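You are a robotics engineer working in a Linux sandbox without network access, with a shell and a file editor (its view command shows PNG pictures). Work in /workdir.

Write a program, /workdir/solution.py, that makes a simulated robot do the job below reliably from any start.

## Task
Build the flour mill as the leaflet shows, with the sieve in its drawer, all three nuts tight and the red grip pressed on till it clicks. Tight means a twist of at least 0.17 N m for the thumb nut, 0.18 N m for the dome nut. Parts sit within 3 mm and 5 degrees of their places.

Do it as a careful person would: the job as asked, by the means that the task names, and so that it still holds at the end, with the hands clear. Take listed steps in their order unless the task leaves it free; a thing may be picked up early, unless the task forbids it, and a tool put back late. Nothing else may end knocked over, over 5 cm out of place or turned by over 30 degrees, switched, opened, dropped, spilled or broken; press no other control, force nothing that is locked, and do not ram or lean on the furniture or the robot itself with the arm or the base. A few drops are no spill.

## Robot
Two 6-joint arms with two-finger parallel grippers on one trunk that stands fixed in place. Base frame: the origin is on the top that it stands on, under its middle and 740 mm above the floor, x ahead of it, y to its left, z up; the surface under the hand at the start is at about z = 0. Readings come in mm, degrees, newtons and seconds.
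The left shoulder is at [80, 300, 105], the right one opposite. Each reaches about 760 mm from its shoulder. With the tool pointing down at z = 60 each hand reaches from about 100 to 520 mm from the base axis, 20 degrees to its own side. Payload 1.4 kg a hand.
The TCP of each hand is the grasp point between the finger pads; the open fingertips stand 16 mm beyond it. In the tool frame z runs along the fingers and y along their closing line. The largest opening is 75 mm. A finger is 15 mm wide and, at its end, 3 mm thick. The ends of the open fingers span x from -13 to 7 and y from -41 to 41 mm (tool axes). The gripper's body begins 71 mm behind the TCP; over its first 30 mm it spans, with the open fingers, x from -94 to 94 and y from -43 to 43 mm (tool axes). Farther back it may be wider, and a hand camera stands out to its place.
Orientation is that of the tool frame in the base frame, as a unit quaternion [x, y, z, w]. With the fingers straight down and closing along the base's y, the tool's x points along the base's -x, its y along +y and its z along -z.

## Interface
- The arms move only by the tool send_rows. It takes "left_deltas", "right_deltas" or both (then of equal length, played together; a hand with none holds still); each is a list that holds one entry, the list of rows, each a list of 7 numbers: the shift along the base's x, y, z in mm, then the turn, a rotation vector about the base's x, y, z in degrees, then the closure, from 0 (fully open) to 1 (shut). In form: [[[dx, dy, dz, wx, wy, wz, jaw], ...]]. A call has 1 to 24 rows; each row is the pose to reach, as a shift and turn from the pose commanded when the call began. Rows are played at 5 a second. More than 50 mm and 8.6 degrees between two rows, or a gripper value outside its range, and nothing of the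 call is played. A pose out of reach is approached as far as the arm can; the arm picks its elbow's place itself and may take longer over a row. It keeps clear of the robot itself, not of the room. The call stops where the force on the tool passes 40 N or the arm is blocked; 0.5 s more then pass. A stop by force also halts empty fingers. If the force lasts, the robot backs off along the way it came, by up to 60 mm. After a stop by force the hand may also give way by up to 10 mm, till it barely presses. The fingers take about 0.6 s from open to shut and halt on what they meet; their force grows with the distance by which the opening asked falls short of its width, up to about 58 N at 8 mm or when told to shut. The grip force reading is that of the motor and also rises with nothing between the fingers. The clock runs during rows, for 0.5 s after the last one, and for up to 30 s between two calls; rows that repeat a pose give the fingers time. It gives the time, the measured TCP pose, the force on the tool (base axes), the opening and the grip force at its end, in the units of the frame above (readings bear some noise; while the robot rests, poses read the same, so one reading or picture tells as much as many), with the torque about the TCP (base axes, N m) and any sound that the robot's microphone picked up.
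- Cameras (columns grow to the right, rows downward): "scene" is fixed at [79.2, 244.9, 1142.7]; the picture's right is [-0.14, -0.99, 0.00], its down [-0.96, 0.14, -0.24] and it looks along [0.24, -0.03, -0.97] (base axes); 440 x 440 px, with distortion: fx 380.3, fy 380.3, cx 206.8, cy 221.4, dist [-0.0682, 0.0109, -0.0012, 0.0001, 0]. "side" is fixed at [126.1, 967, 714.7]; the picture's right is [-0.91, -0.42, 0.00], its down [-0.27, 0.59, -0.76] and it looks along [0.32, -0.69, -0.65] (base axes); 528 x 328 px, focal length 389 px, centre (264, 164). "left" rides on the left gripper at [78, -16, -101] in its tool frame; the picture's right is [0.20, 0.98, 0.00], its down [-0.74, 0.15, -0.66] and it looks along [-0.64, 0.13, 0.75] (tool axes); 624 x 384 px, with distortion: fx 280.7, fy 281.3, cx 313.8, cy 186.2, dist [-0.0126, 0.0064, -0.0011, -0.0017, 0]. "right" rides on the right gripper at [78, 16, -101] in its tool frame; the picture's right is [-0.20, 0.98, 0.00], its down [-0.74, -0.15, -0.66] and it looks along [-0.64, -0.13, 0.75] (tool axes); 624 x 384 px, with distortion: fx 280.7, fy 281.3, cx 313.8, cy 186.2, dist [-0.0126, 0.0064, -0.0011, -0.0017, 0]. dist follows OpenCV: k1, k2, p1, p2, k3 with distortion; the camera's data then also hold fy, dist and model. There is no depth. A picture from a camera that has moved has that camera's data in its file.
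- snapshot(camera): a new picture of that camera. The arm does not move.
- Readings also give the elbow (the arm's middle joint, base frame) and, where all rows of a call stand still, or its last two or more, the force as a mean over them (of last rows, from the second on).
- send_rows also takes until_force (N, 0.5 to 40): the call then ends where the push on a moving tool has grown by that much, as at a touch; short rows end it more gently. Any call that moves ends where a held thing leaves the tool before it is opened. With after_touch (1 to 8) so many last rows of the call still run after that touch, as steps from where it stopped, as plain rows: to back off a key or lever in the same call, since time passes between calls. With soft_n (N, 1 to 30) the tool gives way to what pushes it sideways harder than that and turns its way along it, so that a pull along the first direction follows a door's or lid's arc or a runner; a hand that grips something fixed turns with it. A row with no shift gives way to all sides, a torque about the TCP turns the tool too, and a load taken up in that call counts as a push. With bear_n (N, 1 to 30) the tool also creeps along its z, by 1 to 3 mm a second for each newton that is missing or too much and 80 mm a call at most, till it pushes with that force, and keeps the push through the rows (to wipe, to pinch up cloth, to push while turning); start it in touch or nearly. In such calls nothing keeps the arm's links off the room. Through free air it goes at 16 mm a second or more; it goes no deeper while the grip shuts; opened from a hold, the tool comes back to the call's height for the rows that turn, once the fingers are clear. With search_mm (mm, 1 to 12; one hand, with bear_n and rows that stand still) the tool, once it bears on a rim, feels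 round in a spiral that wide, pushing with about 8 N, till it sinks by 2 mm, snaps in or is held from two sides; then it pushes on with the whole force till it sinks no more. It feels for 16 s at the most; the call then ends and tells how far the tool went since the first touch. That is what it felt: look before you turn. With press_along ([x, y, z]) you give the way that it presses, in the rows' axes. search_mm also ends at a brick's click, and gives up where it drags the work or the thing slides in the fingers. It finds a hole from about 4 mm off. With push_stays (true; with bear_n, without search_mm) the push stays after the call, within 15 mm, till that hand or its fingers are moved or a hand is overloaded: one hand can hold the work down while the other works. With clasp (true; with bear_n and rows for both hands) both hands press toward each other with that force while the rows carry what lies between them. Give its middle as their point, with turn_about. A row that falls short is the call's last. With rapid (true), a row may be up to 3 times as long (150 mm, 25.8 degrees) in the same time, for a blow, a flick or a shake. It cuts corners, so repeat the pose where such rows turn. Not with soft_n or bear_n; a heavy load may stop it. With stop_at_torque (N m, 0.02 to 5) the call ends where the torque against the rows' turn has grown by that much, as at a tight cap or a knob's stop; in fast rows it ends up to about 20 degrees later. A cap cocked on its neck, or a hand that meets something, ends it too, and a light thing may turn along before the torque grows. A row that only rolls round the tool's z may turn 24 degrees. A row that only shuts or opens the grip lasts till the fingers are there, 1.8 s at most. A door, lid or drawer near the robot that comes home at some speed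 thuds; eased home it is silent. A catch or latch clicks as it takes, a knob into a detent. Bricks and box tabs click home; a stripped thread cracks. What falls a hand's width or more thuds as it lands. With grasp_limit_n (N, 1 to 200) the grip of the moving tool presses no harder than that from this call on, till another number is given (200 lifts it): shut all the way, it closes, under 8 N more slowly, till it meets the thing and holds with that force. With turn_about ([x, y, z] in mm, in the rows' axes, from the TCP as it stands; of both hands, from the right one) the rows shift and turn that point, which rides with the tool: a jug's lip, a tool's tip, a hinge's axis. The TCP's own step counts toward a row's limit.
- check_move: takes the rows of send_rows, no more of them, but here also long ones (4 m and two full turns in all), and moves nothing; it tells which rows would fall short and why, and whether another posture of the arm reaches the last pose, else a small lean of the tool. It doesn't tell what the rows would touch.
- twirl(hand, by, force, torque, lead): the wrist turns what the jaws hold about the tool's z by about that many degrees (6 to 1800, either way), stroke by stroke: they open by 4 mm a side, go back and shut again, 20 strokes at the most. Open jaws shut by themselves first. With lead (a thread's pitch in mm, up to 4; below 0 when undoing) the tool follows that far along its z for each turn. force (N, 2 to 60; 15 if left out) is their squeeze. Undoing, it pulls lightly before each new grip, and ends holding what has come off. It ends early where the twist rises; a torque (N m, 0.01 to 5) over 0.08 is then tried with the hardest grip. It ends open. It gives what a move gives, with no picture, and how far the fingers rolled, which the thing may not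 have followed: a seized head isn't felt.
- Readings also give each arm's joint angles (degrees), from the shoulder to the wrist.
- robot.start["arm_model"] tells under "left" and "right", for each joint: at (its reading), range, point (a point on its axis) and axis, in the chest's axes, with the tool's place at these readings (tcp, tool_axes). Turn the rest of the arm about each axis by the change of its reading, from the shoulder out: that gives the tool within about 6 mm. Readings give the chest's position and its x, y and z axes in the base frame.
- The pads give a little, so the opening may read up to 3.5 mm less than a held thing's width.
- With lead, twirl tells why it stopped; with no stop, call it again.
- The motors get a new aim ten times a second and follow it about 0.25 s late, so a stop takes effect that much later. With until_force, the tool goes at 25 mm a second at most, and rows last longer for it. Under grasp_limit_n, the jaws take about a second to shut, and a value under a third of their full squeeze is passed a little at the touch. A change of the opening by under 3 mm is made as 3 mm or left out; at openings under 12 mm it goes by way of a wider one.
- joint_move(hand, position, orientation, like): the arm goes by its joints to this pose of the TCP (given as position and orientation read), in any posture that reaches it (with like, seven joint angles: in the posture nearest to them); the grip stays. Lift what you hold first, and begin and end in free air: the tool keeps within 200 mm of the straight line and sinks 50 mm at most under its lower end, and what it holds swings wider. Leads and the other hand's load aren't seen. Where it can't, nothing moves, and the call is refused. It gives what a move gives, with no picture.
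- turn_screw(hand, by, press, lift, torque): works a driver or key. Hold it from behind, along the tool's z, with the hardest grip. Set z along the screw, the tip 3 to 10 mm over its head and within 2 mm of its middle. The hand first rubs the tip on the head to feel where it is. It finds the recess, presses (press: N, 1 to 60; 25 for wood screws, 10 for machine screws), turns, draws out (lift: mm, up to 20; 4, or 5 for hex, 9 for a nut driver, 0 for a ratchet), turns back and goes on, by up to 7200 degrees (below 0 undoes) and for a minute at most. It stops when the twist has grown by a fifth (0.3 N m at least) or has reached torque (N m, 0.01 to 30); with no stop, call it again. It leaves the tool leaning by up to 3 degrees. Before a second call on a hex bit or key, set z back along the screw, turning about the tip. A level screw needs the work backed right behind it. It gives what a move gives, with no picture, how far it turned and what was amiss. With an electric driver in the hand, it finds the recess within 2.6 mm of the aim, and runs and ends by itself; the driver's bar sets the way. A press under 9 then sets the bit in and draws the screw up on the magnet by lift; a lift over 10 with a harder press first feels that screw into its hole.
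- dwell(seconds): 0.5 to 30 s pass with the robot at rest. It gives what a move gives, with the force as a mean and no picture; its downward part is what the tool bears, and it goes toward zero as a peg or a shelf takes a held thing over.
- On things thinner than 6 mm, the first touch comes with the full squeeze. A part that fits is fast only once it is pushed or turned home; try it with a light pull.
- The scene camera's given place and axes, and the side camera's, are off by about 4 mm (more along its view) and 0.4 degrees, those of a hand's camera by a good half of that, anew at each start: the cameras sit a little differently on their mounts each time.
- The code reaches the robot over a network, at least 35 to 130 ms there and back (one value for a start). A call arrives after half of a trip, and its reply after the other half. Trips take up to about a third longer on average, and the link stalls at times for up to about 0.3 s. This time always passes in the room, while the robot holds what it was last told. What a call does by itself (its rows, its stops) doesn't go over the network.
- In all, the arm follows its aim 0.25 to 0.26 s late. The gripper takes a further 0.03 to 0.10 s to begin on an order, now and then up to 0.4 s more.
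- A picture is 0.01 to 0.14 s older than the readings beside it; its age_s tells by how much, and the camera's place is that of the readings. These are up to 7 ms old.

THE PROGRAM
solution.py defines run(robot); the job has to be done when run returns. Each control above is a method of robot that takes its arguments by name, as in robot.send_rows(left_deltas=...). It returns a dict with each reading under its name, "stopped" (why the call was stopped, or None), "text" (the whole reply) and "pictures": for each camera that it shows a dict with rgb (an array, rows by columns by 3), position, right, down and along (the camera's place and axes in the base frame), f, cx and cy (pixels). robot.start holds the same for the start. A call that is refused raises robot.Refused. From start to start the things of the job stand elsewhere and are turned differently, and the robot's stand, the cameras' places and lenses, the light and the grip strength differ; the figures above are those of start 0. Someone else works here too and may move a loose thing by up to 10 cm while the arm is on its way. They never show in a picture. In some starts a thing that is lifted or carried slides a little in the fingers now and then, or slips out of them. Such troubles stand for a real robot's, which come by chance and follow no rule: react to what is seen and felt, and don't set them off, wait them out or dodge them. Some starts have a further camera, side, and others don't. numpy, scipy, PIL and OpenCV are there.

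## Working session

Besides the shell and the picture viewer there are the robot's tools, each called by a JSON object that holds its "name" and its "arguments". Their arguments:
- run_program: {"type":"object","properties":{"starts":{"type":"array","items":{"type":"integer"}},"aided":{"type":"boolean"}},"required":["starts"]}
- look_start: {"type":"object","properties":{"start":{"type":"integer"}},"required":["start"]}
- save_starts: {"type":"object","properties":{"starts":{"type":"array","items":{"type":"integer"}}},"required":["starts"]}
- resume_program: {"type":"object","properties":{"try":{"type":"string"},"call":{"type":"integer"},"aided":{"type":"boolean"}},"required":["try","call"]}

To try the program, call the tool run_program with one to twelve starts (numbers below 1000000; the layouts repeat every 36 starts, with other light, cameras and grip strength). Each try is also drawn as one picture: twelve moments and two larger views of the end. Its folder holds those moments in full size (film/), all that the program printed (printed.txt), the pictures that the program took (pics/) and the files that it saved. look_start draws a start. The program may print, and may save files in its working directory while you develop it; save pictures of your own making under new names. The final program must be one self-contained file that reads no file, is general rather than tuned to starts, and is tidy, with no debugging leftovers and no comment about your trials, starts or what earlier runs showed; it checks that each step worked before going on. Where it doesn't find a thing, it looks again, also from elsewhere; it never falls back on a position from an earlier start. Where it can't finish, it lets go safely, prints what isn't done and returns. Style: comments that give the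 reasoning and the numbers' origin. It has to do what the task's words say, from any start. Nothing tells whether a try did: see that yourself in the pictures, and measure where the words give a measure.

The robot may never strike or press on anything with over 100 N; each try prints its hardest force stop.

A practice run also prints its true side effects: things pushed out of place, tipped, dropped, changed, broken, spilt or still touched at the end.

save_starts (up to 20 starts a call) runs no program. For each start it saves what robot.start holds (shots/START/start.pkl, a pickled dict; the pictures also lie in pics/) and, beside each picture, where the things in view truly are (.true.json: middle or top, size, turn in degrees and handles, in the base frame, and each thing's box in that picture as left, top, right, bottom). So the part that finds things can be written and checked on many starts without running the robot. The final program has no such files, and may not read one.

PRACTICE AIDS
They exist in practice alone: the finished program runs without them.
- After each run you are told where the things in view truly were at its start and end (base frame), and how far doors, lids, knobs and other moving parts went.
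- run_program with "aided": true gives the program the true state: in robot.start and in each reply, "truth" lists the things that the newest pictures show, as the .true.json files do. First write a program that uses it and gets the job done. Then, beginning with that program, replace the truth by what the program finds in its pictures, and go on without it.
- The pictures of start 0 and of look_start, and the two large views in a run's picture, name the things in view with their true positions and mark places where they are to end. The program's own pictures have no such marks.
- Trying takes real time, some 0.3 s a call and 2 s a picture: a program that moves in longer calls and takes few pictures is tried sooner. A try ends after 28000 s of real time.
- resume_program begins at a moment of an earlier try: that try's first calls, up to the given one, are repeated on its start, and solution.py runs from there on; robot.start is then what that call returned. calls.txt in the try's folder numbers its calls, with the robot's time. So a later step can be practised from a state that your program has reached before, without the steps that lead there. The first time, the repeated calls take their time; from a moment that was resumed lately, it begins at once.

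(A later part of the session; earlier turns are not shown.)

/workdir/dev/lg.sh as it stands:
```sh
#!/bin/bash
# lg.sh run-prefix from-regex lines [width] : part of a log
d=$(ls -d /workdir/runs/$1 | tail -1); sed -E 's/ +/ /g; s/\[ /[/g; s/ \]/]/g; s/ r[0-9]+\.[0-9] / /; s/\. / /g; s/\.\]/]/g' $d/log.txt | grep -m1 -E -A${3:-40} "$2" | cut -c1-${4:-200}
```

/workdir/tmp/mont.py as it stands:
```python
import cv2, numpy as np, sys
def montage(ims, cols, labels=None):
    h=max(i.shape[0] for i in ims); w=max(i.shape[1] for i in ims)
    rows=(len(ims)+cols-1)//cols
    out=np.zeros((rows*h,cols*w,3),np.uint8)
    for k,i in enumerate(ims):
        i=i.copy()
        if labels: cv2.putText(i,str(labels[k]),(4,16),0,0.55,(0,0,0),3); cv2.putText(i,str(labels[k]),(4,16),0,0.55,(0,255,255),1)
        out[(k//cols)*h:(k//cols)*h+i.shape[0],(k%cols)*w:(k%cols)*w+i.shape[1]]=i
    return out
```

```bash
cd /workdir && dev/lg.sh 043_start0 '=== 1 ' 130 190
```

```text
=== 1 the sieve
 * way sieve 5.1 left 15 [np.float64(4.8)]
22 t=71.0 l 1 d [0 0 0 0 0 0] j0.76 got [-0.4 -0.2 0] [0 0 0] z 237.9 w 17.7 0.1 F [0.3 -0.1 -0.2] M [0.0, 0.02, 0.0] 
23 t=75.0 l 15 d [241.2 -136.7 -150.4 -19.8 -15.8 27.4] j0.76 got [238.5 -136.6 -147.2] [-20 -16.2 27.8] z 90.7 w 17.7 0.0 F [1.4 0 1.6] M [0.02, 0.08, 0.03] 
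24 look 0.9s leaflet n72 e0.92 f0.06 s3 d4.5 | bridge n275 e0.81 f0.65 s20 d2.8 | sieve n263 e0.68 f0.38 s9 d1.2
25 t=77.8 l 5 d [-3.1 -1.6 -37.7 -0.2 -0.2 -0.5] j0.76 {'until_force': 14} got [-1 -1.7 -37.1] [0.2 -0.2 -0.4] z 53.6 w 17.7 0.1 F [0.2 0.8 -0.2] M [-0.01, 0.01, 0.02] 
26 look 1.1s leaflet BAD n57 e0.93 f0.00 s4 d1.8 | sieve n396 e0.57 f0.48 s1 d0.2
27 t=79.9 l 3 d [-0.1 -0.1 -19 0.2 0 0.2] j0.76 {'until_force': 14} got [0.5 1 -19.5] [-0 0 0.1] z 34.1 w 17.7 0.1 F [0 0.3 1.2] M [-0.04, 0.05, -0.02] 
28 look 0.8s bridge n269 e0.76 f0.72 s19 d2.9 | sieve n451 e0.55 f0.44 s6 d0.3
29 t=81.3 l 2 d [-0.2 -0.8 -6.4 -0 0 -0] j0.76 got [-0.7 -0.5 -8] [0 -0 -0.1] z 26.1 w 17.7 0.2 F [-0.4 0.3 0.7] M [0.02, 0.01, -0.02] 
30 t=82.4 l 2 d [0.4 -0.1 1.4 -0 0 -0] j0.76 got [-0.4 -0.9 -0.5] [-0.1 0.1 -0] z 25.6 w 17.7 0.1 F [-0.1 -0.2 0] M [0.01, -0.02, -0.01] 
31 t=83.4 l 2 d [0.8 0.8 1.9 -0 0 0] j0.76 got [0.5 0.2 1.5] [0.1 0 0] z 27.1 w 17.7 0.1 F [-1.5 -1.5 -0.9] M [0.02, -0.03, 0.0] 
32 t=84.4 l 1 d [0 0 0 0 0 0] j1.00 got [0.1 0 -0.1] [0 0 0] z 27.0 w 2.0 58.0 F [-0.7 0.1 0.8] M [0.01, -0.01, -0.05] 
33 look 0.7s sieve n422 e0.60 f0.49 s3 d0.9
34 t=86.2 l 4 d [-0.5 0 29 0 -0.2 0.2] j1.00 got [0 -0.7 26.5] [-0.2 0.3 -0.1] z 53.5 w 2.0 57.8 F [2.7 3 -0.7] M [0.01, -0.05, -0.02] 
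35 look 0.7s sieve n417 e0.73 f0.43 s12 d1.6
36 t=91.1 l 17 d [-190.8 60.5 32.8 0.8 0.3 17.4] j1.00 got [-191.2 60.3 38.8] [1.1 -0.1 17.8] z 92.3 w 2.0 58.1 F [-0.5 2.1 0.3] M [0.01, 0.07, 0.03] 
37 look 1.2s drawer n115 e0.61 f0.32 s4 d1.7 | sieve n417 e0.62 f0.41 s8 d1.3
38 t=93.1 l 4 d [1.5 1.2 -12.8 -0.2 -0.1 -0.2] j1.00 got [1.4 2.1 -14.4] [-0.2 0.2 -0.2] z 77.9 w 2.0 57.8 F [0.3 -1.4 -2.1] M [0.04, 0.01, 0.05] 
39 look 0.7s drawer n147 e0.64 f0.35 s3 d1.1 | sieve n417 e0.65 f0.41 s4 d0.9
 * aligned [0 -0.3 3.8 -0.1 -0.2 -0.1]
40 t=95.7 l 8 d [-0 0 -10 0 0 0] j1.00 got [0.6 -0.6 -9.2] [-0.1 -0 -0.1] z 68.7 w 2.0 58.2 F [-1 -0.1 -0.4] M [0.04, 0.01, -0.02] 
 * sank to [-0.1 0.4 -5.5 -0.1 -0.3 -0.3]
41 t=96.9 l 3 d [-0 0 3.4 0 0 0] j1.00 got [-0.1 0.3 0.2] [-0.1 -0 0.1] z 68.9 w 2.0 57.9 F [0.2 -0.8 -1.9] M [0.07, -0.02, 0.0] 
42 look 0.9s drawer n193 e0.49 f0.59 s3 d0.8 | sieve WIDE n346 e0.66 f0.46 s1 d2.3
 * end [-0.5 -0.2 -5.5 0 -0.3 -0.1]
43 t=98.4 l 2 d [0 0 0 0 0 0] j1.00 got [0.1 0 0] [0 0 0] z 68.9 w 2.0 58.1 F [-0.2 -0.9 -1.4] M [0.09, 0.0, 0.0] 
44 t=100.0 l 1 d [0 0 0 0 0 0] j0.87 got [0.1 0 0.2] [-0.1 -0.2 0.1] z 69.1 w 10.0 0.1 F [0.1 -0.9 -1.2] M [-0.01, 0.02, 0.04] 
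45 t=101.1 l 2 d [-0.1 -0.6 9.1 -0.2 0.1 0.3] j0.87 got [0 -1.5 8.5] [-0.1 0.1 -0] z 77.6 w 10.0 0.1 F [-0.3 -0.7 0.3] M [0.03, -0.02, -0.03] 
46 look 0.9s drawer n461 e0.52 f0.62 s13 d1.0 | bridge n22 e0.73 f0.62 s1 d0.7 | sieve n355 e0.64 f0.45 s2 d0.6
47 t=102.9 l 3 d [0.3 -1.4 23.3 -0.2 0.1 0] j0.87 got [1.6 -0.9 22.3] [-0.1 0.1 -0] z 99.9 w 10.0 0.0 F [-1.2 -1.5 -0.8] M [0.02, -0.01, 0.01] 
 * seated True [-0.2 -0.2 0.2 -0.1 0 -0.4]
--- done the sieve t=103 cpu 5 | case at [398.0, 226.0, 85.0] y-91.0 t0; sieve at [182.0, 444.0, 34.0] y-167.0 t0
== checkpoint 02 call 47 real 144s
=== 2 the drawer
 * site 6.7 [402.4 226.8] -91 to [402.4 242.8] -144 []
48 t=110.7 l 1 d [0 0 0 0 0 0] j0.00 got [-0.4 -0.1 0.8] [0 -0.1 -0] z 100.7 w 74.9 0.2 F [-0.7 -0.8 -1] M [0.02, -0.01, 0.01] 
49 t=116.1 l 19 d [234.8 -279.6 50.6 -2 -4.2 52.4] j0.00 got [232.7 -279.4 52.4] [-2.1 -4 52.6] z 153.1 w 74.9 0.1 F [-2.3 0.9 -1.2] M [-0.04, 0.01, -0.02] 
50 look 1.2s leaflet n149 e0.81 f0.24 s8 d3.6 | case BAD n601 e0.64 f0.66 s37 d2.5 | drawer n345 e0.61 f0.52 s6 d2.7
51 t=117.8 l 2 d [-0.8 1.3 -11.5 0.5 -0.4 0.3] j0.00 got [-1.4 1.5 -14.1] [0.5 0.5 0] z 139.0 w 74.9 0.1 F [1.5 -0.3 -0.1] M [-0.04, 0.02, -0.01] 
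52 look 1.3s leaflet n93 e0.90 f0.63 s3 d1.0 | case BAD n636 e0.62 f0.71 s40 d2.4 | drawer n347 e0.56 f0.47 s3 d1.0
 * TROUBLE the case is not where it was
 in fit_drawer make_site shift_case reach_for | truth: case at [398.0, 226.0, 85.0] y-91.0 t0
53 t=119.4 l 2 d [0 0 0 0 0 0] j0.00 got [0 0 0] [0 0 0] z 139.0 w 74.9 0.2 F [1.5 -0.6 0.6] M [-0.02, -0.02, 0.0] 
54 t=120.2 l 1 d [0 0 0 0 0 0] j0.00 got [0 0 0] [0 0 0] z 139.0 w 74.9 0.1 F [1.2 -0.5 0.5] M [0.03, 0.05, -0.04] 
55 t=121.7 l 4 d [-1.8 -0.8 42.5 -0.1 1 -0.1] j0.00 got [-0.3 -0.6 45.7] [0 0 0] z 184.7 w 74.9 0.0 F [-3.1 0.8 -2.7] M [-0.02, -0.02, -0.05] 
57 t=124.8 l 10 d [-129.8 -70.3 45.4 -14 0.5 -44.3] j0.00 got [-129 -68.1 45.4] [-13.9 0.8 -44] z 230.1 w 74.9 0.1 F [0.8 -0.4 1.1] M [0.0, 0.03, 0.04] 
59 t=128.7 l 14 d [41.8 195.6 0 25.9 -5.5 -76.9] j0.00 got [42.1 193.1 -0.7] [25.6 -5.6 -77.1] z 229.4 w 74.9 0.1 F [0.5 -1 0.8] M [-0.03, -0.05, 0.01] 
 * took case 2.98
 * found case [402.1 226.4 -0] moved 0
 * site 6.6 [402.1 226.4] -91 to [402.1 242.4] -145 []
62 t=140.7 l 1 d [0 0 0 0 0 0] j0.00 got [-0.1 0.1 -0.1] [0 0 0] z 229.3 w 74.9 0.0 F [0.6 -0.2 0] M [0.02, 0.01, 0.05] 
63 t=145.9 l 20 d [90.7 -125.4 -76.5 -17.5 -16.3 119.2] j0.00 got [87.9 -122.9 -76.6] [-17.3 -15.6 118.8] z 152.7 w 74.9 0.0 F [0.3 0.1 -0.6] M [0.03, 0.02, 0.03] 
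64 look 1.2s leaflet n149 e0.81 f0.50 s4 d2.6 | case n599 e0.63 f0.69 s23 d1.6 | drawer n341 e0.61 f0.47 s6 d1.7
65 t=148.7 l 5 d [0.2 -0.5 -34.6 0.2 -0.1 -0.1] j0.00 {'until_force': 14} got [3.6 -2.4 -32] [0.1 -0.7 0.4] z 120.7 w 74.9 0.1 F [-0.3 -0.1 0.8] M [-0.01, 0.01, -0.01] 
66 look 1.2s leaflet n68 e0.92 f0.47 s0 d0.4 | case n679 e0.61 f0.79 s16 d1.0
67 t=150.8 l 3 d [0.1 -0.5 -15.3 -0.1 0.1 -0.1] j0.00 {'until_force': 14} got [-0.5 0.6 -15.9] [0 0.2 -0.2] z 104.8 w 74.9 0.0 F [-1.5 0.8 -0.7] M [0.0, -0.03, -0.01] 
68 look 0.9s case n733 e0.60 f0.78 s2 d0.6 | drawer n309 e0.53 f0.43 s5 d1.0
69 t=152.4 l 2 d [-1.1 -0.8 -11.5 -0 0 0] j0.00 got [-0.8 -0.2 -10.8] [-0 -0.1 -0.1] z 94.0 w 74.9 0.0 F [-0.1 -0.2 -0.1] M [0.05, 0.06, 0.01] 
70 t=154.0 l 1 d [0 0 0 0 0 0] j1.00 got [0 0.2 -0.4] [0 0 0] z 93.6 w 69.7 58.0 F [0.9 -0.5 1.4] M [0.09, 0.26, 0.04] 
71 t=155.4 l 4 d [0 -0 26 0 0 0] j1.00 got [-1.4 -1.1 3] [0.3 2.2 0.3] z 96.6 w 69.7 57.5 F [-1.6 0.2 -13.5] M [-0.11, -0.39, -0.07] 
 * case [4.6 18.3 -0] -54 24
72 t=158.5 l 12 d [3.1 13.2 0 -0 -0 -33] j1.00 got [0.6 11.3 2.8] [-1.8 0.3 -29.1] z 99.4 w 68.4 57.2 F [2.7 -2.2 -7.8] M [0.05, 0.03, 0.54] 
73 look 1.5s case WIDE n884 e0.57 f0.74 s4 d8.9 | leaflet n79 e0.91 f0.39 s6 d2.5 | bridge n127 e0.76 f0.69 s7 d2.2
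 * case [0 6.3 0] -36 35
74 t=160.6 l 4 d [-2.6 -1 -26 -0.6 2.5 4.1] j1.00 got [-0.1 0.4 -1.6] [-0.1 -0.2 0.2] z 97.8 w 68.4 57.1 F [3.4 -2 6.8] M [0.14, 0.27, 0.1] 
75 t=161.8 l 3 d [0 0 5.1 0 0 0] j1.00 got [-0.1 -0.4 0.2] [0 0 0] z 98.0 w 68.4 57.0 F [0.2 -0.1 2.1] M [0.0, 0.1, 0.0] 
76 t=162.9 l 1 d [0 0 0 0 0 0] j0.00 got [0.8 0 -0.1] [0.1 -0.1 -0.3] z 97.9 w 75.0 0.1 F [-0.5 0.2 0.5] M [0.01, 0.03, 0.01] 
77 look 1.9s case n901 e0.58 f0.81 s28 d1.7 | leaflet n79 e0.90 f0.37 s8 d1.1 | bridge n123 e0.75 f0.66 s13 d1.4
78 t=165.5 l 6 d [0.5 -0 60.9 -0 -0.2 0] j0.00 got [-0.9 1.2 60.3] [-0 -0 0.3] z 158.2 w 75.0 0.0 F [-1.5 0.2 -1.1] M [0.02, 0.0, -0.01] 
79 look 1.0s leaflet n125 e0.91 f0.30 s1 d0.9 | case n662 e0.60 f0.68 s10 d1.8
 * site 5.9 [402.3 235.6] -109 to [402.3 235.6] -146 []
80 t=172.3 l 1 d [0 0 0 0 0 0] j0.00 got [0.1 0 0.2] [-0.1 -0 -0] z 158.4 w 75.0 0.0 F [-1.1 -0.2 -0.5] M [-0.03, 0.0, -0.01] 
81 t=174.5 l 7 d [1 1.4 -4.1 1.4 -2.2 23] j0.00 got [2.3 1.3 -4.6] [1.5 -2.1 22.8] z 153.8 w 75.0 0.0 F [-4.8 1.9 -3.1] M [-0.01, -0.06, 0.04] 
82 look 1.1s leaflet n160 e0.82 f0.36 s6 d2.2 | case n604 e0.64 f0.66 s12 d1.5 | drawer n253 e0.66 f0.45 s4 d1.2
83 t=177.3 l 5 d [0.4 -1.3 -34.9 0.1 -0.1 -0.1] j0.00 {'until_force': 14} got [0.1 -1.9 -34.4] [0 0.4 -0.2] z 119.4 w 75.0 0.1 F [0.7 0.3 0.7] M [0.03, 0.01, -0.04] 
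84 look 1.2s case n678 e0.59 f0.72 s2 d0.4 | leaflet n119 e0.90 f0.36 s5 d0.7
85 t=179.4 l 3 d [-0.1 0.2 -15.1 0 -0.1 -0] j0.00 {'until_force': 14} got [-0.4 0.2 -14.6] [0.1 -0.1 -0] z 104.8 w 75.0 0.0 F [2.2 -0.1 0.7] M [0.02, -0.01, -0.03] 
86 look 1.0s case n695 e0.58 f0.71 s2 d0.4 | leaflet n102 e0.89 f0.41 s5 d0.7
87 t=181.0 l 2 d [-0.1 -0.3 -11.3 -0 0 -0] j0.00 got [-0.6 1.1 -10.9] [0 0 0] z 93.9 w 75.0 0.0 F [2 -0.2 1.4] M [-0.03, 0.07, 0.03] 
88 t=182.0 l 2 d [0.8 -1.2 -0.5 -0 0 0] j0.00 got [-0.1 -1.7 0.1] [-0 -0.2 -0] z 94.0 w 75.0 0.1 F [-0.3 0.2 -0.6] M [-0.02, 0.01, 0.02] 
89 t=183.1 l 1 d [0 0 0 0 0 0] j1.00 got [0.5 0.1 0] [-0.2 0 0.1] z 94.0 w 68.5 57.5 F [-2.4 1.1 -0] M [-0.24, -0.34, -0.04] 
90 t=184.5 l 4 d [0 -0 26 0 0 0] j1.00 got [0.5 -0.4 2.6] [0.3 1.8 0.4] z 96.6 w 68.5 58.5 F [-2.4 2.3 -11.4] M [-0.2, -0.43, -0.04] 
 * case [1.9 -0.3 -0] -37 12
91 t=187.5 l 12 d [1.3 2.3 0 -0 -0 -31.4] j1.00 got [3.7 3.6 0.6] [-1.1 0.1 -27.9] z 97.2 w 68.5 58.1 F [4.8 -1.1 -6.7] M [-0.02, -0.06, 0.57] 
92 look 1.0s case n670 e0.60 f0.79 s10 d4.6 | leaflet n95 e0.91 f0.33 s6 d2.2 | bridge n166 e0.74 f0.68 s7 d1.5
 * case [-4.5 -3.3 -0] -9 12
93 t=189.8 l 5 d [-4.4 -1.8 0 -0 -0 -9.1] j1.00 got [-3.4 -1.2 0.6] [-0.1 0.2 -8.9] z 97.8 w 68.5 57.9 F [4.5 -0.6 -6.6] M [-0.11, 0.03, 0.53] 
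94 look 1.1s case n665 e0.59 f0.79 s1 d1.6 | leaflet n43 e0.94 f0.25 s1 d0.6 | bridge n131 e0.77 f0.71 s4 d1.2
 * case [-1.9 -2.4 -0] 0 12
95 t=191.9 l 4 d [3.1 3.3 -26 0.3 2.3 4.3] j1.00 got [0 0.9 -1.8] [0.2 0.1 0.3] z 96.0 w 68.5 57.5 F [0 -0.1 2.8] M [-0.17, -0.1, 0.11] 
96 t=192.9 l 2 d [0 0 3.2 0 0 0] j1.00 got [0.1 0.4 0.1] [-0.1 -0 -0] z 96.1 w 68.5 57.1 F [-0.2 0.6 0.6] M [-0.07, 0.06, 0.07] 
97 t=194.0 l 1 d [0 0 0 0 0 0] j0.00 got [-0.1 -0.3 0] [0.1 0 0] z 96.1 w 75.0 0.1 F [-0.8 0.6 0.3] M [-0.01, 0.0, 0.04] 
98 look 0.9s case n669 e0.58 f0.75 s13 d1.2 | leaflet n47 e0.93 f0.30 s8 d0.9 | bridge n138 e0.75 f0.73 s7 d1.2
99 t=196.4 l 6 d [-0.1 0.8 61 0.2 0 0.3] j0.00 got [0.4 0.6 58.1] [0.1 -0.2 0] z 154.2 w 75.0 0.0 F [-1.9 0.6 -1.1] M [-0.01, -0.02, -0.03] 
100 look 1.1s leaflet n123 e0.90 f0.31 s2 d1.2 | case n598 e0.65 f0.68 s8 d1.1 | bridge n163 e0.75 f0.65 s4 d1.2
 * site 1.0 [404.8 238.9] -145 to [404.8 238.9] -145 []
 * way drawer inf left None [np.float64(1.0)]
 * spot drawer left [470 480] -90 11.1
101 t=213.3 l 1 d [0 0 0 0 0 0] j0.61 got [0 -0.2 0.7] [-0.1 0.2 -0] z 154.9 w 28.6 0.1 F [-0.4 0.4 -0.1] M [0.04, 0.02, 0.0] 
102 t=216.5 l 11 d [-203.2 157.3 -50.3 -6.7 25.4 -10] j0.61 got [-200.9 157.3 -49.1] [-6.3 25.2 -9.8] z 105.8 w 28.6 0.0 F [2 -0.9 0.1] M [0.01, 0.03, 0.03] 
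103 look 1.0s case n495 e0.71 f0.68 s4 d0.5 | drawer n657 e0.56 f0.36 s26 d1.9
104 t=219.3 l 5 d [-2.1 -0.9 -37.2 0 0.1 0.2] j0.61 {'until_force': 14} got [-3.3 -0.8 -36.1] [0 0 0] z 69.7 w 28.6 0.1 F [0.4 -0.1 0.2] M [-0.01, 0.02, 0.0] 
105 look 1.0s drawer n758 e0.59 f0.41 s14 d0.6
106 t=221.4 l 3 d [-0 -0.2 -19.7 0.3 0 -0.2] j0.61 {'until_force': 14} got [1.2 0.6 -18.8] [0.1 0.4 -0.1] z 50.9 w 28.6 0.0 F [-0.5 0.3 0.5] M [0.03, 0.0, -0.03] 
107 look 1.2s drawer n835 e0.55 f0.31 s6 d0.4
108 t=222.9 l 2 d [-2.3 -1.5 -5.2 -0 0 0] j0.61 got [-2.8 -2.1 -6.2] [-0 0 -0.1] z 44.7 w 28.5 0.0 F [0.6 0.7 0.3] M [-0.01, 0.0, 0.02] 
109 t=224.0 l 2 d [0.3 0.5 1 -0 0 0] j0.61 got [-0.2 0.4 0.1] [0 -0 0.1] z 44.8 w 28.6 0.0 F [-0.1 -0.2 0.3] M [-0.04, 0.03, -0.03] 
110 t=225.0 l 2 d [0.5 0.1 0.9 -0 0 0] j0.61 got [-0.1 -0.1 0.1] [-0 0.1 0] z 44.9 w 28.6 0.1 F [-0.1 0 -0.3] M [0.0, -0.01, 0.01] 
111 t=226.1 l 2 d [0.4 0.1 0.5 -0 0 0] j0.61 got [0 0 0] [0 0 0] z 44.9 w 28.6 0.0 F [-0.5 -0.3 0.3] M [-0.04, -0.01, 0.02] 
112 t=227.1 l 2 d [0.4 0.1 0.5 -0 0 0] j0.61 got [0.3 -0.3 0.1] [-0 0 -0.1] z 45.0 w 28.6 0.1 F [-0.6 0 -0.3] M [0.0, 0.01, -0.01] 
113 t=232.7 l 1 d [0 0 0 0 0 0] j1.00 got [-1.1 -0.1 0.2] [-0.1 0.2 0] z 45.2 w 12.1 57.8 F [-0.5 0 -1] M [-0.02, 0.01, -0.01] 
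114 look 0.9s drawer n719 e0.56 f0.41 s3 d0.5
115 t=234.6 l 4 d [-0.1 -0.6 28.8 0 0.4 0] j1.00 got [1.7 -0.2 25.3] [0.1 -0.3 0.1] z 70.5 w 12.1 57.9 F [0.2 -0.1 -1.9] M [-0.06, -0.04, 0.0] 
116 look 1.0s drawer n717 e0.55 f0.39 s3 d0.7
117 t=236.1 l 2 d [1 0.2 6.3 -0.1 -0.3 0] j1.00 got [2.2 0.3 6.7] [-0.2 -0.1 0] z 77.2 w 12.1 58.3 F [0.4 0.1 -2.6] M [-0.07, -0.02, -0.02] 
118 look 0.9s drawer n718 e0.57 f0.40 s1 d0.4
119 t=242.2 l 24 d [197.1 96.2 -1.3 4.6 1.1 -102.8] j1.00 got [191.4 93.8 -2.1] [3.1 0.8 -102.6] z 75.1 w 12.1 57.6 F [4.2 1.5 -1.1] M [-0.07, 0.14, 0.08] 
120 t=243.1 l 1 d [0 0 0 0 0 0] j1.00 got [-0.1 -0.1 -0.3] [0 0 0] z 74.8 w 12.1 58.7 F [-0 -0.1 -1.6] M [-0.02, 0.09, 0.02] 
121 look 0.9s drawer n718 e0.61 f0.59 s2 d0.2 | sieve n286 e0.72 f0.37 s32 d1.3 | cone BAD n68 e0.56 f-0.33 s2 d1.5
122 t=245.3 l 5 d [0.3 -0.1 -26.1 -0 0.1 0.1] j1.00 got [0.5 0.6 -23.4] [0.1 -0.4 0.1] z 51.4 w 12.1 57.7 F [-3.3 -1.2 -1.7] M [0.01, 0.01, 0.0] 
123 t=246.5 l 3 d [3.2 1.7 -1.2 1.1 -0.4 -0.1] j1.00 got [2.8 0.7 -0.9] [1.2 0 -0.2] z 50.5 w 12.1 58.6 F [-0.5 -0.2 -1.5] M [-0.04, 0.0, 0.01] 
124 t=247.8 l 3 d [0 0 -5 0 0 0] j1.00 got [0.5 0.4 -0.6] [0 -0.3 -0] z 49.9 w 12.1 58.4 F [0.5 0.3 3.2] M [-0.33, 0.06, -0.06] 
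125 t=248.8 l 2 d [0 0 0.9 0 0 0] j1.00 got [-0.1 0.2 0.1] [0 0 0] z 50.0 w 12.1 58.2 F [0.9 0.2 2.3] M [-0.24, 0.05, 0.02] 
126 t=250.2 l 1 d [0 0 0 0 0 0] j0.65 got [2.3 0.5 0] [0.1 -0.4 -0] z 50.0 w 26.1 0.1 F [-0.2 0.2 1.2] M [-0.06, 0.05, 0.02] 
127 t=251.9 l 5 d [-0.8 -1.9 46.1 -0.8 0.1 -0.1] j0.65 got [-1.8 -1.2 40.9] [-0.1 0.2 0] z 90.9 w 26.1 0.0 F [0.7 0.3 -0.4] M [-0.02, -0.02, 0.02] 
128 look 1.3s drawer n696 e0.57 f0.61 s2 d1.2 | crank n112 e0.45 f0.69 s9 d3.3 | sieve n250 e0.74 f0.49 s29 d1.1
 * way drawer 1.7 left 5 [np.float64(1.0)]
129 t=254.0 l 1 d [0 0 0 0 0 0] j0.61 got [0.4 0.1 0.6] [-0.1 -0.1 -0] z 91.5 w 29.1 0.1 F [-0.4 0.2 -0.6] M [0.02, 0.0, -0.03] 
130 t=259.7 l 24 d [-1.7 0.8 15.6 -9.2 -27 169.9] j0.61 got [0 1 18.4] [-8.9 -27.6 169.4] z 109.9 w 29.1 0.0 F [-5.2 -4.4 -2.2] M [0.05, -0.06, -0.05] 
131 t=260.9 l 3 d [4.8 4 1.6 -0.5 -0.9 7.4] j0.61 got [5.1 3.6 1.8] [-0.6 -0.9 7.3] z 111.7 w 29.1 0.0 F [-0.5 -1 0.4] M [0.03, -0.02, -0.02] 
```

```bash
cd /workdir && dev/lg.sh 043_start0 '^132 ' 52 190; ls runs/043_start0/ov | tr '\n' ' '
```

```text
132 look 1.1s drawer n384 e0.59 f0.44 s3 d1.1 | bridge n129 e0.85 f0.61 s2 d0.8 | crank BAD n139 e0.41 f0.66 s5 d0.9
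133 t=263.9 l 5 d [1.5 -0.1 -38 -0.2 -0.1 0.1] j0.61 {'until_force': 14} got [0.8 1.9 -34.8] [0.2 -0 0.2] z 76.9 w 29.1 0.1 F [-0.1 -0.4 1.1] M [0.01, 0.02, -0.04] 
134 look 1.2s drawer n526 e0.61 f0.42 s3 d0.8 | bridge n68 e0.87 f0.64 s1 d0.4
135 t=266.0 l 3 d [0.3 -0 -19 -0.1 -0 -0.1] j0.61 {'until_force': 14} got [1.3 0.5 -17.7] [-0.1 -0.1 -0] z 59.2 w 29.1 0.1 F [-0.7 1.3 0] M [0.01, 0.05, -0.03] 
136 look 0.9s drawer n629 e0.61 f0.37 s1 d0.5 | bridge n29 e0.83 f0.61 s0 d0.1
137 t=267.5 l 2 d [-1.1 -2.1 -6.9 -0 0 -0] j0.61 got [-1.2 -2.5 -9.1] [-0.5 0.1 -0] z 50.1 w 29.1 0.0 F [2.5 1.9 1.6] M [-0.06, 0.07, -0.04] 
138 t=268.6 l 2 d [0.5 0.7 1.9 -0 0 0] j0.61 got [-0.4 0.2 -0.2] [-0.1 0.1 0.2] z 49.9 w 29.1 0.0 F [0.4 -0.2 -0.1] M [-0.02, -0.01, -0.04] 
139 t=269.6 l 2 d [0.9 0.6 2.1 -0 0 -0] j0.61 got [0.6 -0.3 1.5] [0 0 0] z 51.4 w 29.1 0.0 F [-0.5 -1.7 -0.3] M [0.02, 0.02, 0.0] 
140 t=275.2 l 1 d [0 0 0 0 0 0] j1.00 got [0.5 0.4 1.9] [0 -0.2 -0.1] z 53.3 w 12.0 58.0 F [-0.7 -0.1 -0.1] M [-0.08, -0.09, 0.04] 
141 look 1.1s drawer n611 e0.59 f0.38 s1 d0.6
142 t=277.6 l 5 d [0.3 -0.1 30.6 0.3 0 -0.2] j1.00 got [-3.6 -1.4 22.7] [-0.8 1.3 0.1] z 76.0 w 11.9 58.1 F [-3 -2 -4.4] M [0.0, -0.01, 0.01] 
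143 look 0.9s drawer n612 e0.65 f0.40 s11 d1.2
144 t=279.1 l 2 d [-3 -1.5 7.9 -0.8 1.3 0.1] j1.00 got [-1.2 -1.1 11.5] [-0.4 0.8 0] z 87.5 w 11.9 57.4 F [-0.7 0.3 -2.8] M [0.04, 0.05, 0.01] 
145 look 0.9s drawer n613 e0.64 f0.43 s1 d0.5
146 t=285.0 l 21 d [-111.4 -79.7 -3.7 1.7 -1.3 -55.1] j1.00 got [-111.3 -78.5 -0.7] [1.8 -1.9 -54.6] z 86.8 w 11.9 57.8 F [0.1 -0.4 -1.8] M [0.06, 0.01, 0.02] 
147 look 0.9s case n48 e0.92 f0.60 s3 d1.7 | drawer n624 e0.67 f0.69 s1 d0.2 | bridge n65 e0.67 f0.59 s3 d1.3
 * drawer [0.4 -137.9 21.6 -0.4 -0.2 0.6]
148 t=287.3 l 6 d [6.5 -10.7 -22.3 -0 -0.3 -0.1] j1.00 got [6.7 -10 -23.5] [-0.1 0.2 -0.7] z 63.3 w 11.9 58.0 F [-0.4 -0.1 -0.4] M [0.07, 0.05, -0.02] 
149 look 1.1s case n103 e0.78 f0.34 s2 d1.0 | drawer n613 e0.67 f0.64 s1 d0.2 | bridge n57 e0.74 f0.63 s1 d0.6
 * drawer [1.4 -126.4 -2.3 -0.4 -0.4 -0.2]
150 t=288.9 l 2 d [7.2 -8.1 2.6 -0.1 -0 -0] j1.00 got [1.6 -3.9 1.2] [1 0.9 0.2] z 64.5 w 11.9 57.8 F [-2.5 1.1 -1.8] M [0.07, -0.04, -0.01] 
151 t=289.9 l 2 d [5.1 -4.3 0.6 -1.2 -1.5 0.1] j1.00 got [0.2 -0.4 0.1] [0 0 0] z 64.6 w 11.9 58.3 F [-0.5 3.7 0.3] M [0.04, 0.08, -0.02] 
152 t=290.9 l 2 d [4.9 -3.9 0.5 -1.2 -1.5 0.1] j1.00 got [-0.1 -0.5 -0.2] [-0.1 -0.1 -0] z 64.4 w 11.9 57.8 F [-1.5 3.8 -0.4] M [0.07, 0.12, -0.01] 
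153 t=292.0 l 2 d [5 -3.4 0.7 -1.2 -1.3 0.1] j1.00 got [0.2 -0.3 -0.1] [-0.1 -0.1 0.1] z 64.3 w 11.9 58.2 F [-4.5 4.5 0] M [0.11, 0.09, -0.05] 
154 t=293.0 l 2 d [4.8 -3.1 0.8 -1.1 -1.2 -0] j1.00 got [0.2 -0.1 -0.1] [-0.2 -0.1 0] z 64.2 w 11.9 58.3 F [-3.8 3.8 0.6] M [0.16, 0.22, -0.08] 
155 t=294.1 l 2 d [4.6 -3 0.9 -0.9 -1.1 -0] j1.00 got [0.3 -0.3 -0.1] [-0.1 0.1 -0] z 64.1 w 11.9 57.9 F [-4.6 5.1 0.1] M [0.17, 0.18, -0.09] 
156 t=296.5 l 9 d [8 -11.5 -0 0 0 0] j1.00 got [1 -2.3 1.9] [1.7 1 0.1] z 66.0 w 12.0 58.0 F [-8.4 9.1 1.7] M [0.09, 0.14, -0.08] 
157 t=301.9 l 24 d [0 0 0 0 0 0] j1.00 got [0.3 0 0.1] [0.5 0 0] z 66.1 w 12.0 57.9 F [-9.4 6.3 2.4] M [0.22, -0.06, -0.07] 
158 t=304.8 l 11 d [-39.5 37.1 -5.7 5.8 6.6 -0] j1.00 got [-3.9 8.6 -4.7] [-2.1 -1 -0.1] z 61.4 w 11.9 57.8 F [0.6 0.4 -1.5] M [0.12, 0.06, 0.04] 
159 look 1.1s case n104 e0.73 f0.28 s3 d1.6 | drawer n614 e0.69 f0.64 s4 d0.4 | bridge n55 e0.75 f0.63 s0 d0.3
 * drawer [1.8 -127.4 -5.2 -1.2 -1 -0]
160 t=306.4 l 2 d [6.8 -8.3 4.2 -0.5 -1.6 -0] j1.00 got [2.2 -3.8 2] [0.1 -0.6 -0] z 63.4 w 11.9 58.0 F [-0.4 2.1 -2.7] M [0.08, 0.09, -0.07] 
161 t=307.5 l 2 d [4.7 -4.4 2.1 -0.6 -1 0.1] j1.00 got [0.4 -1.2 2] [0.5 -0 -0.1] z 65.4 w 11.9 58.3 F [-0.6 3.1 -2.2] M [0.14, 0.17, -0.07] 
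162 t=308.5 l 2 d [4.3 -3.2 0.1 -1.1 -0.9 0.2] j1.00 got [0 -0.2 0] [0 -0 0] z 65.4 w 11.9 58.2 F [-1 3 -2.3] M [0.19, 0.16, -0.11] 
163 t=309.6 l 2 d [4.3 -3 0.1 -1.1 -0.9 0.2] j1.00 got [0.2 -0.2 -0.1] [-0.1 -0 0.1] z 65.3 w 12.0 57.8 F [-4.3 3.9 -2.3] M [0.2, 0.13, -0.12] 
164 t=310.6 l 2 d [4.1 -2.8 0.2 -1 -0.9 0.1] j1.00 got [0 -0.3 0] [-0.1 -0 -0] z 65.3 w 12.0 57.7 F [-4.6 4.3 -1.5] M [0.24, 0.17, -0.12] 
165 t=311.6 l 2 d [4.1 -2.5 0.2 -0.9 -0.9 0.1] j1.00 got [0.2 -0.2 0] [0 0 0] z 65.3 w 12.0 57.8 F [-4.5 5 -0.7] M [0.26, 0.24, -0.14] 
166 t=314.1 l 9 d [8 -11.5 -0 0 0 0] j1.00 got [1.4 -2.9 2.4] [2 1.2 0.3] z 67.7 w 12.0 57.7 F [-7.6 8.1 2.4] M [0.13, 0.1, -0.14] 
167 t=319.6 l 24 d [0 0 0 0 0 0] j1.00 got [0.1 -0.2 0.7] [0.5 0 0] z 68.4 w 12.0 58.3 F [-10.3 6.3 0.4] M [0.19, -0.01, -0.2] 
168 t=322.2 l 10 d [-36.1 36.3 -6.6 5.4 5.8 -0.6] j1.00 got [-3.5 10 -6.1] [-2.3 -0.8 0.1] z 62.3 w 11.9 57.9 F [0.5 -2.1 -2.2] M [0.14, 0.07, 0.06] 
169 look 1.1s case n101 e0.71 f0.29 s2 d1.1 | drawer n609 e0.69 f0.64 s0 d0.2 | bridge n57 e0.75 f0.64 s0 d0.2
 * drawer [-0 -127.9 -4.6 -1.5 -0.5 0.3]
170 t=323.9 l 2 d [6.1 -9.2 3.2 -1 -1.3 -0.3] j1.00 got [2.2 -4.7 1.4] [-0.5 -0.3 -0.5] z 63.7 w 11.9 57.9 F [-4.3 1.5 -3] M [0.15, 0.06, -0.1] 
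171 t=324.9 l 2 d [3.9 -4.5 1.8 -0.6 -1 0.2] j1.00 got [0.1 -0.7 1.7] [0.4 -0.2 0] z 65.4 w 11.9 58.3 F [-1.2 2.6 -2.9] M [0.19, 0.13, -0.06] 
172 t=325.9 l 2 d [3.8 -3.8 0.1 -1.1 -0.8 0.2] j1.00 got [0.2 -0.4 0] [0 0 0] z 65.4 w 11.9 58.4 F [-2.3 4 -2.7] M [0.18, 0.08, -0.04] 
173 t=326.9 l 2 d [3.6 -3.4 0.1 -1.1 -0.8 0.2] j1.00 got [0.1 -0.4 -0.2] [-0 -0 0.1] z 65.2 w 12.0 58.2 F [-3.3 5.4 -1.4] M [0.2, 0.08, -0.12] 
174 t=328.0 l 2 d [3.5 -3 0.3 -1 -0.8 0.1] j1.00 got [0 -0.2 0.1] [-0.1 -0.1 -0] z 65.3 w 12.0 58.3 F [-2.5 6.1 -1.4] M [0.23, 0.15, -0.13] 
175 t=329.0 l 2 d [3.5 -2.8 0.2 -1 -0.7 0.1] j1.00 got [0.1 -0.3 0] [0 0 0] z 65.3 w 12.0 57.9 F [-2.6 5.4 -1.2] M [0.27, 0.17, -0.17] 
176 t=331.2 l 8 d [8 -11.5 -0 0 0 0] j1.00 got [1 -2.4 1.6] [1.8 1 0.3] z 66.9 w 12.0 57.9 F [-6.4 8.6 2] M [0.02, 0.02, -0.13] 
177 t=336.7 l 24 d [0 0 0 0 0 0] j1.00 got [-0.1 -0.8 1.1] [0.7 -0.1 0] z 68.0 w 12.0 57.9 F [-6.7 6.7 0.8] M [0.18, 0.2, -0.11] 
178 t=339.3 l 10 d [-32.1 38.1 -5.6 5.6 5.5 -0.5] j1.00 got [-4.2 8.1 -5] [-2.3 -0.2 -0.3] z 63.0 w 11.9 58.2 F [2.5 0.9 -0.3] M [0.06, 0.13, -0.09] 
179 look 1.1s case n104 e0.73 f0.34 s4 d1.4 | drawer n611 e0.70 f0.66 s1 d0.2 | bridge n57 e0.75 f0.62 s0 d0.4
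 * drawer [0.8 -127.8 -4.3 -1.4 -0.5 0.1]
0024.jpg 0026.jpg 0028.jpg 0033.jpg 0035.jpg 0037.jpg 0039.jpg 0042.jpg 0046.jpg 0050.jpg 0052.jpg 0064.jpg 0066.jpg 0068.jpg 0073.jpg 0077.jpg 0079.jpg 0082.jpg 0084.jpg 0086.jpg 0092.jpg 0094.jpg 0098.jpg 0100.jpg 0103.jpg 0105.jpg 0107.jpg 0114.jpg 0116.jpg 0118.jpg 0121.jpg 0128.jpg 0132.jpg 0134.jpg 0136.jpg 0141.jpg 0143.jpg 0145.jpg 0147.jpg 0149.jpg 0159.jpg 0169.jpg 0179.jpg 0189.jpg 0199.jpg 0201.jpg 0211.jpg 0221.jpg 0231.jpg 0241.jpg 0251.jpg 0253.jpg 0263.jpg 0273.jpg 0283.jpg 0293.jpg 0303.jpg 0305.jpg 0315.jpg 0325.jpg 0335.jpg 0345.jpg 
```

```bash
cd /workdir && export PYTHONPATH=$PYTHONPATH:/workdir/tmp:/workdir/dev:/workdir/src OMP_NUM_THREADS=1; cat dev/mo.py; python dev/mo.py runs/043_start0 2 0.7 149 159; cp tmp/m.png tmp/m1.png; ls runs/043_start0/film
```

```text
"""mo.py run cols scale n1 n2 ... -> tmp/m.png montage of overlays (ov/) ; prefix r for raw pics"""
import sys,glob,cv2; sys.path.insert(0,'/workdir/tmp')
from mont import montage
d=sorted(glob.glob('/workdir/runs/*'))[-1] if sys.argv[1]=='-' else glob.glob(f'/workdir/runs/{sys.argv[1]}*')[0]
cols=int(sys.argv[2]); sc=float(sys.argv[3]); ims=[]; L=sys.argv[4:]
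for n in L:
    if n[0]=='r':
        f=glob.glob(f'{d}/pics/{int(n[1:]):03d}_*.png')[0]; im=cv2.imread(f); im=cv2.resize(im,None,fx=2,fy=2,interpolation=cv2.INTER_CUBIC)
        if 'left' in f or 'right' in f: im=im[::-1,::-1]
    else: im=cv2.imread(f'{d}/ov/{int(n):04d}.jpg')
    ims.append(cv2.resize(im,None,fx=sc,fy=sc,interpolation=cv2.INTER_AREA))
cv2.imwrite('/workdir/tmp/m.png',montage(ims,cols,L))
00_0s.png
01_29s.png
02_78s.png
03_103s.png
04_129s.png
05_172s.png
06_225s.png
07_290s.png
08_359s.png
09_448s.png
10_554s.png
11_637s.pngTraceback (most recent call last):
  File "/workdir/dev/mo.py", line 4, in <module>
    d=sorted(glob.glob('/workdir/runs/*'))[-1] if sys.argv[1]=='-' else glob.glob(f'/workdir/runs/{sys.argv[1]}*')[0]
                                                                        ~~~~~~~~~~~~~~~~~~~~~~~~~~~~~~~~~~~~~~~~~~^^^
IndexError: list index out of range
```

```bash
cd /workdir && export PYTHONPATH=$PYTHONPATH:/workdir/tmp:/workdir/dev:/workdir/src OMP_NUM_THREADS=1; python dev/mo.py 043_start0 2 0.7 149 159; python - <<'EOF'
import cv2,numpy as np
a=cv2.imread('/workdir/tmp/m.png'); b=cv2.imread('/workdir/runs/043_start0/film/11_637s.png'); print(a.shape,b.shape)
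EOF
```

```text
(538, 1748, 3) (400, 640, 3)
```

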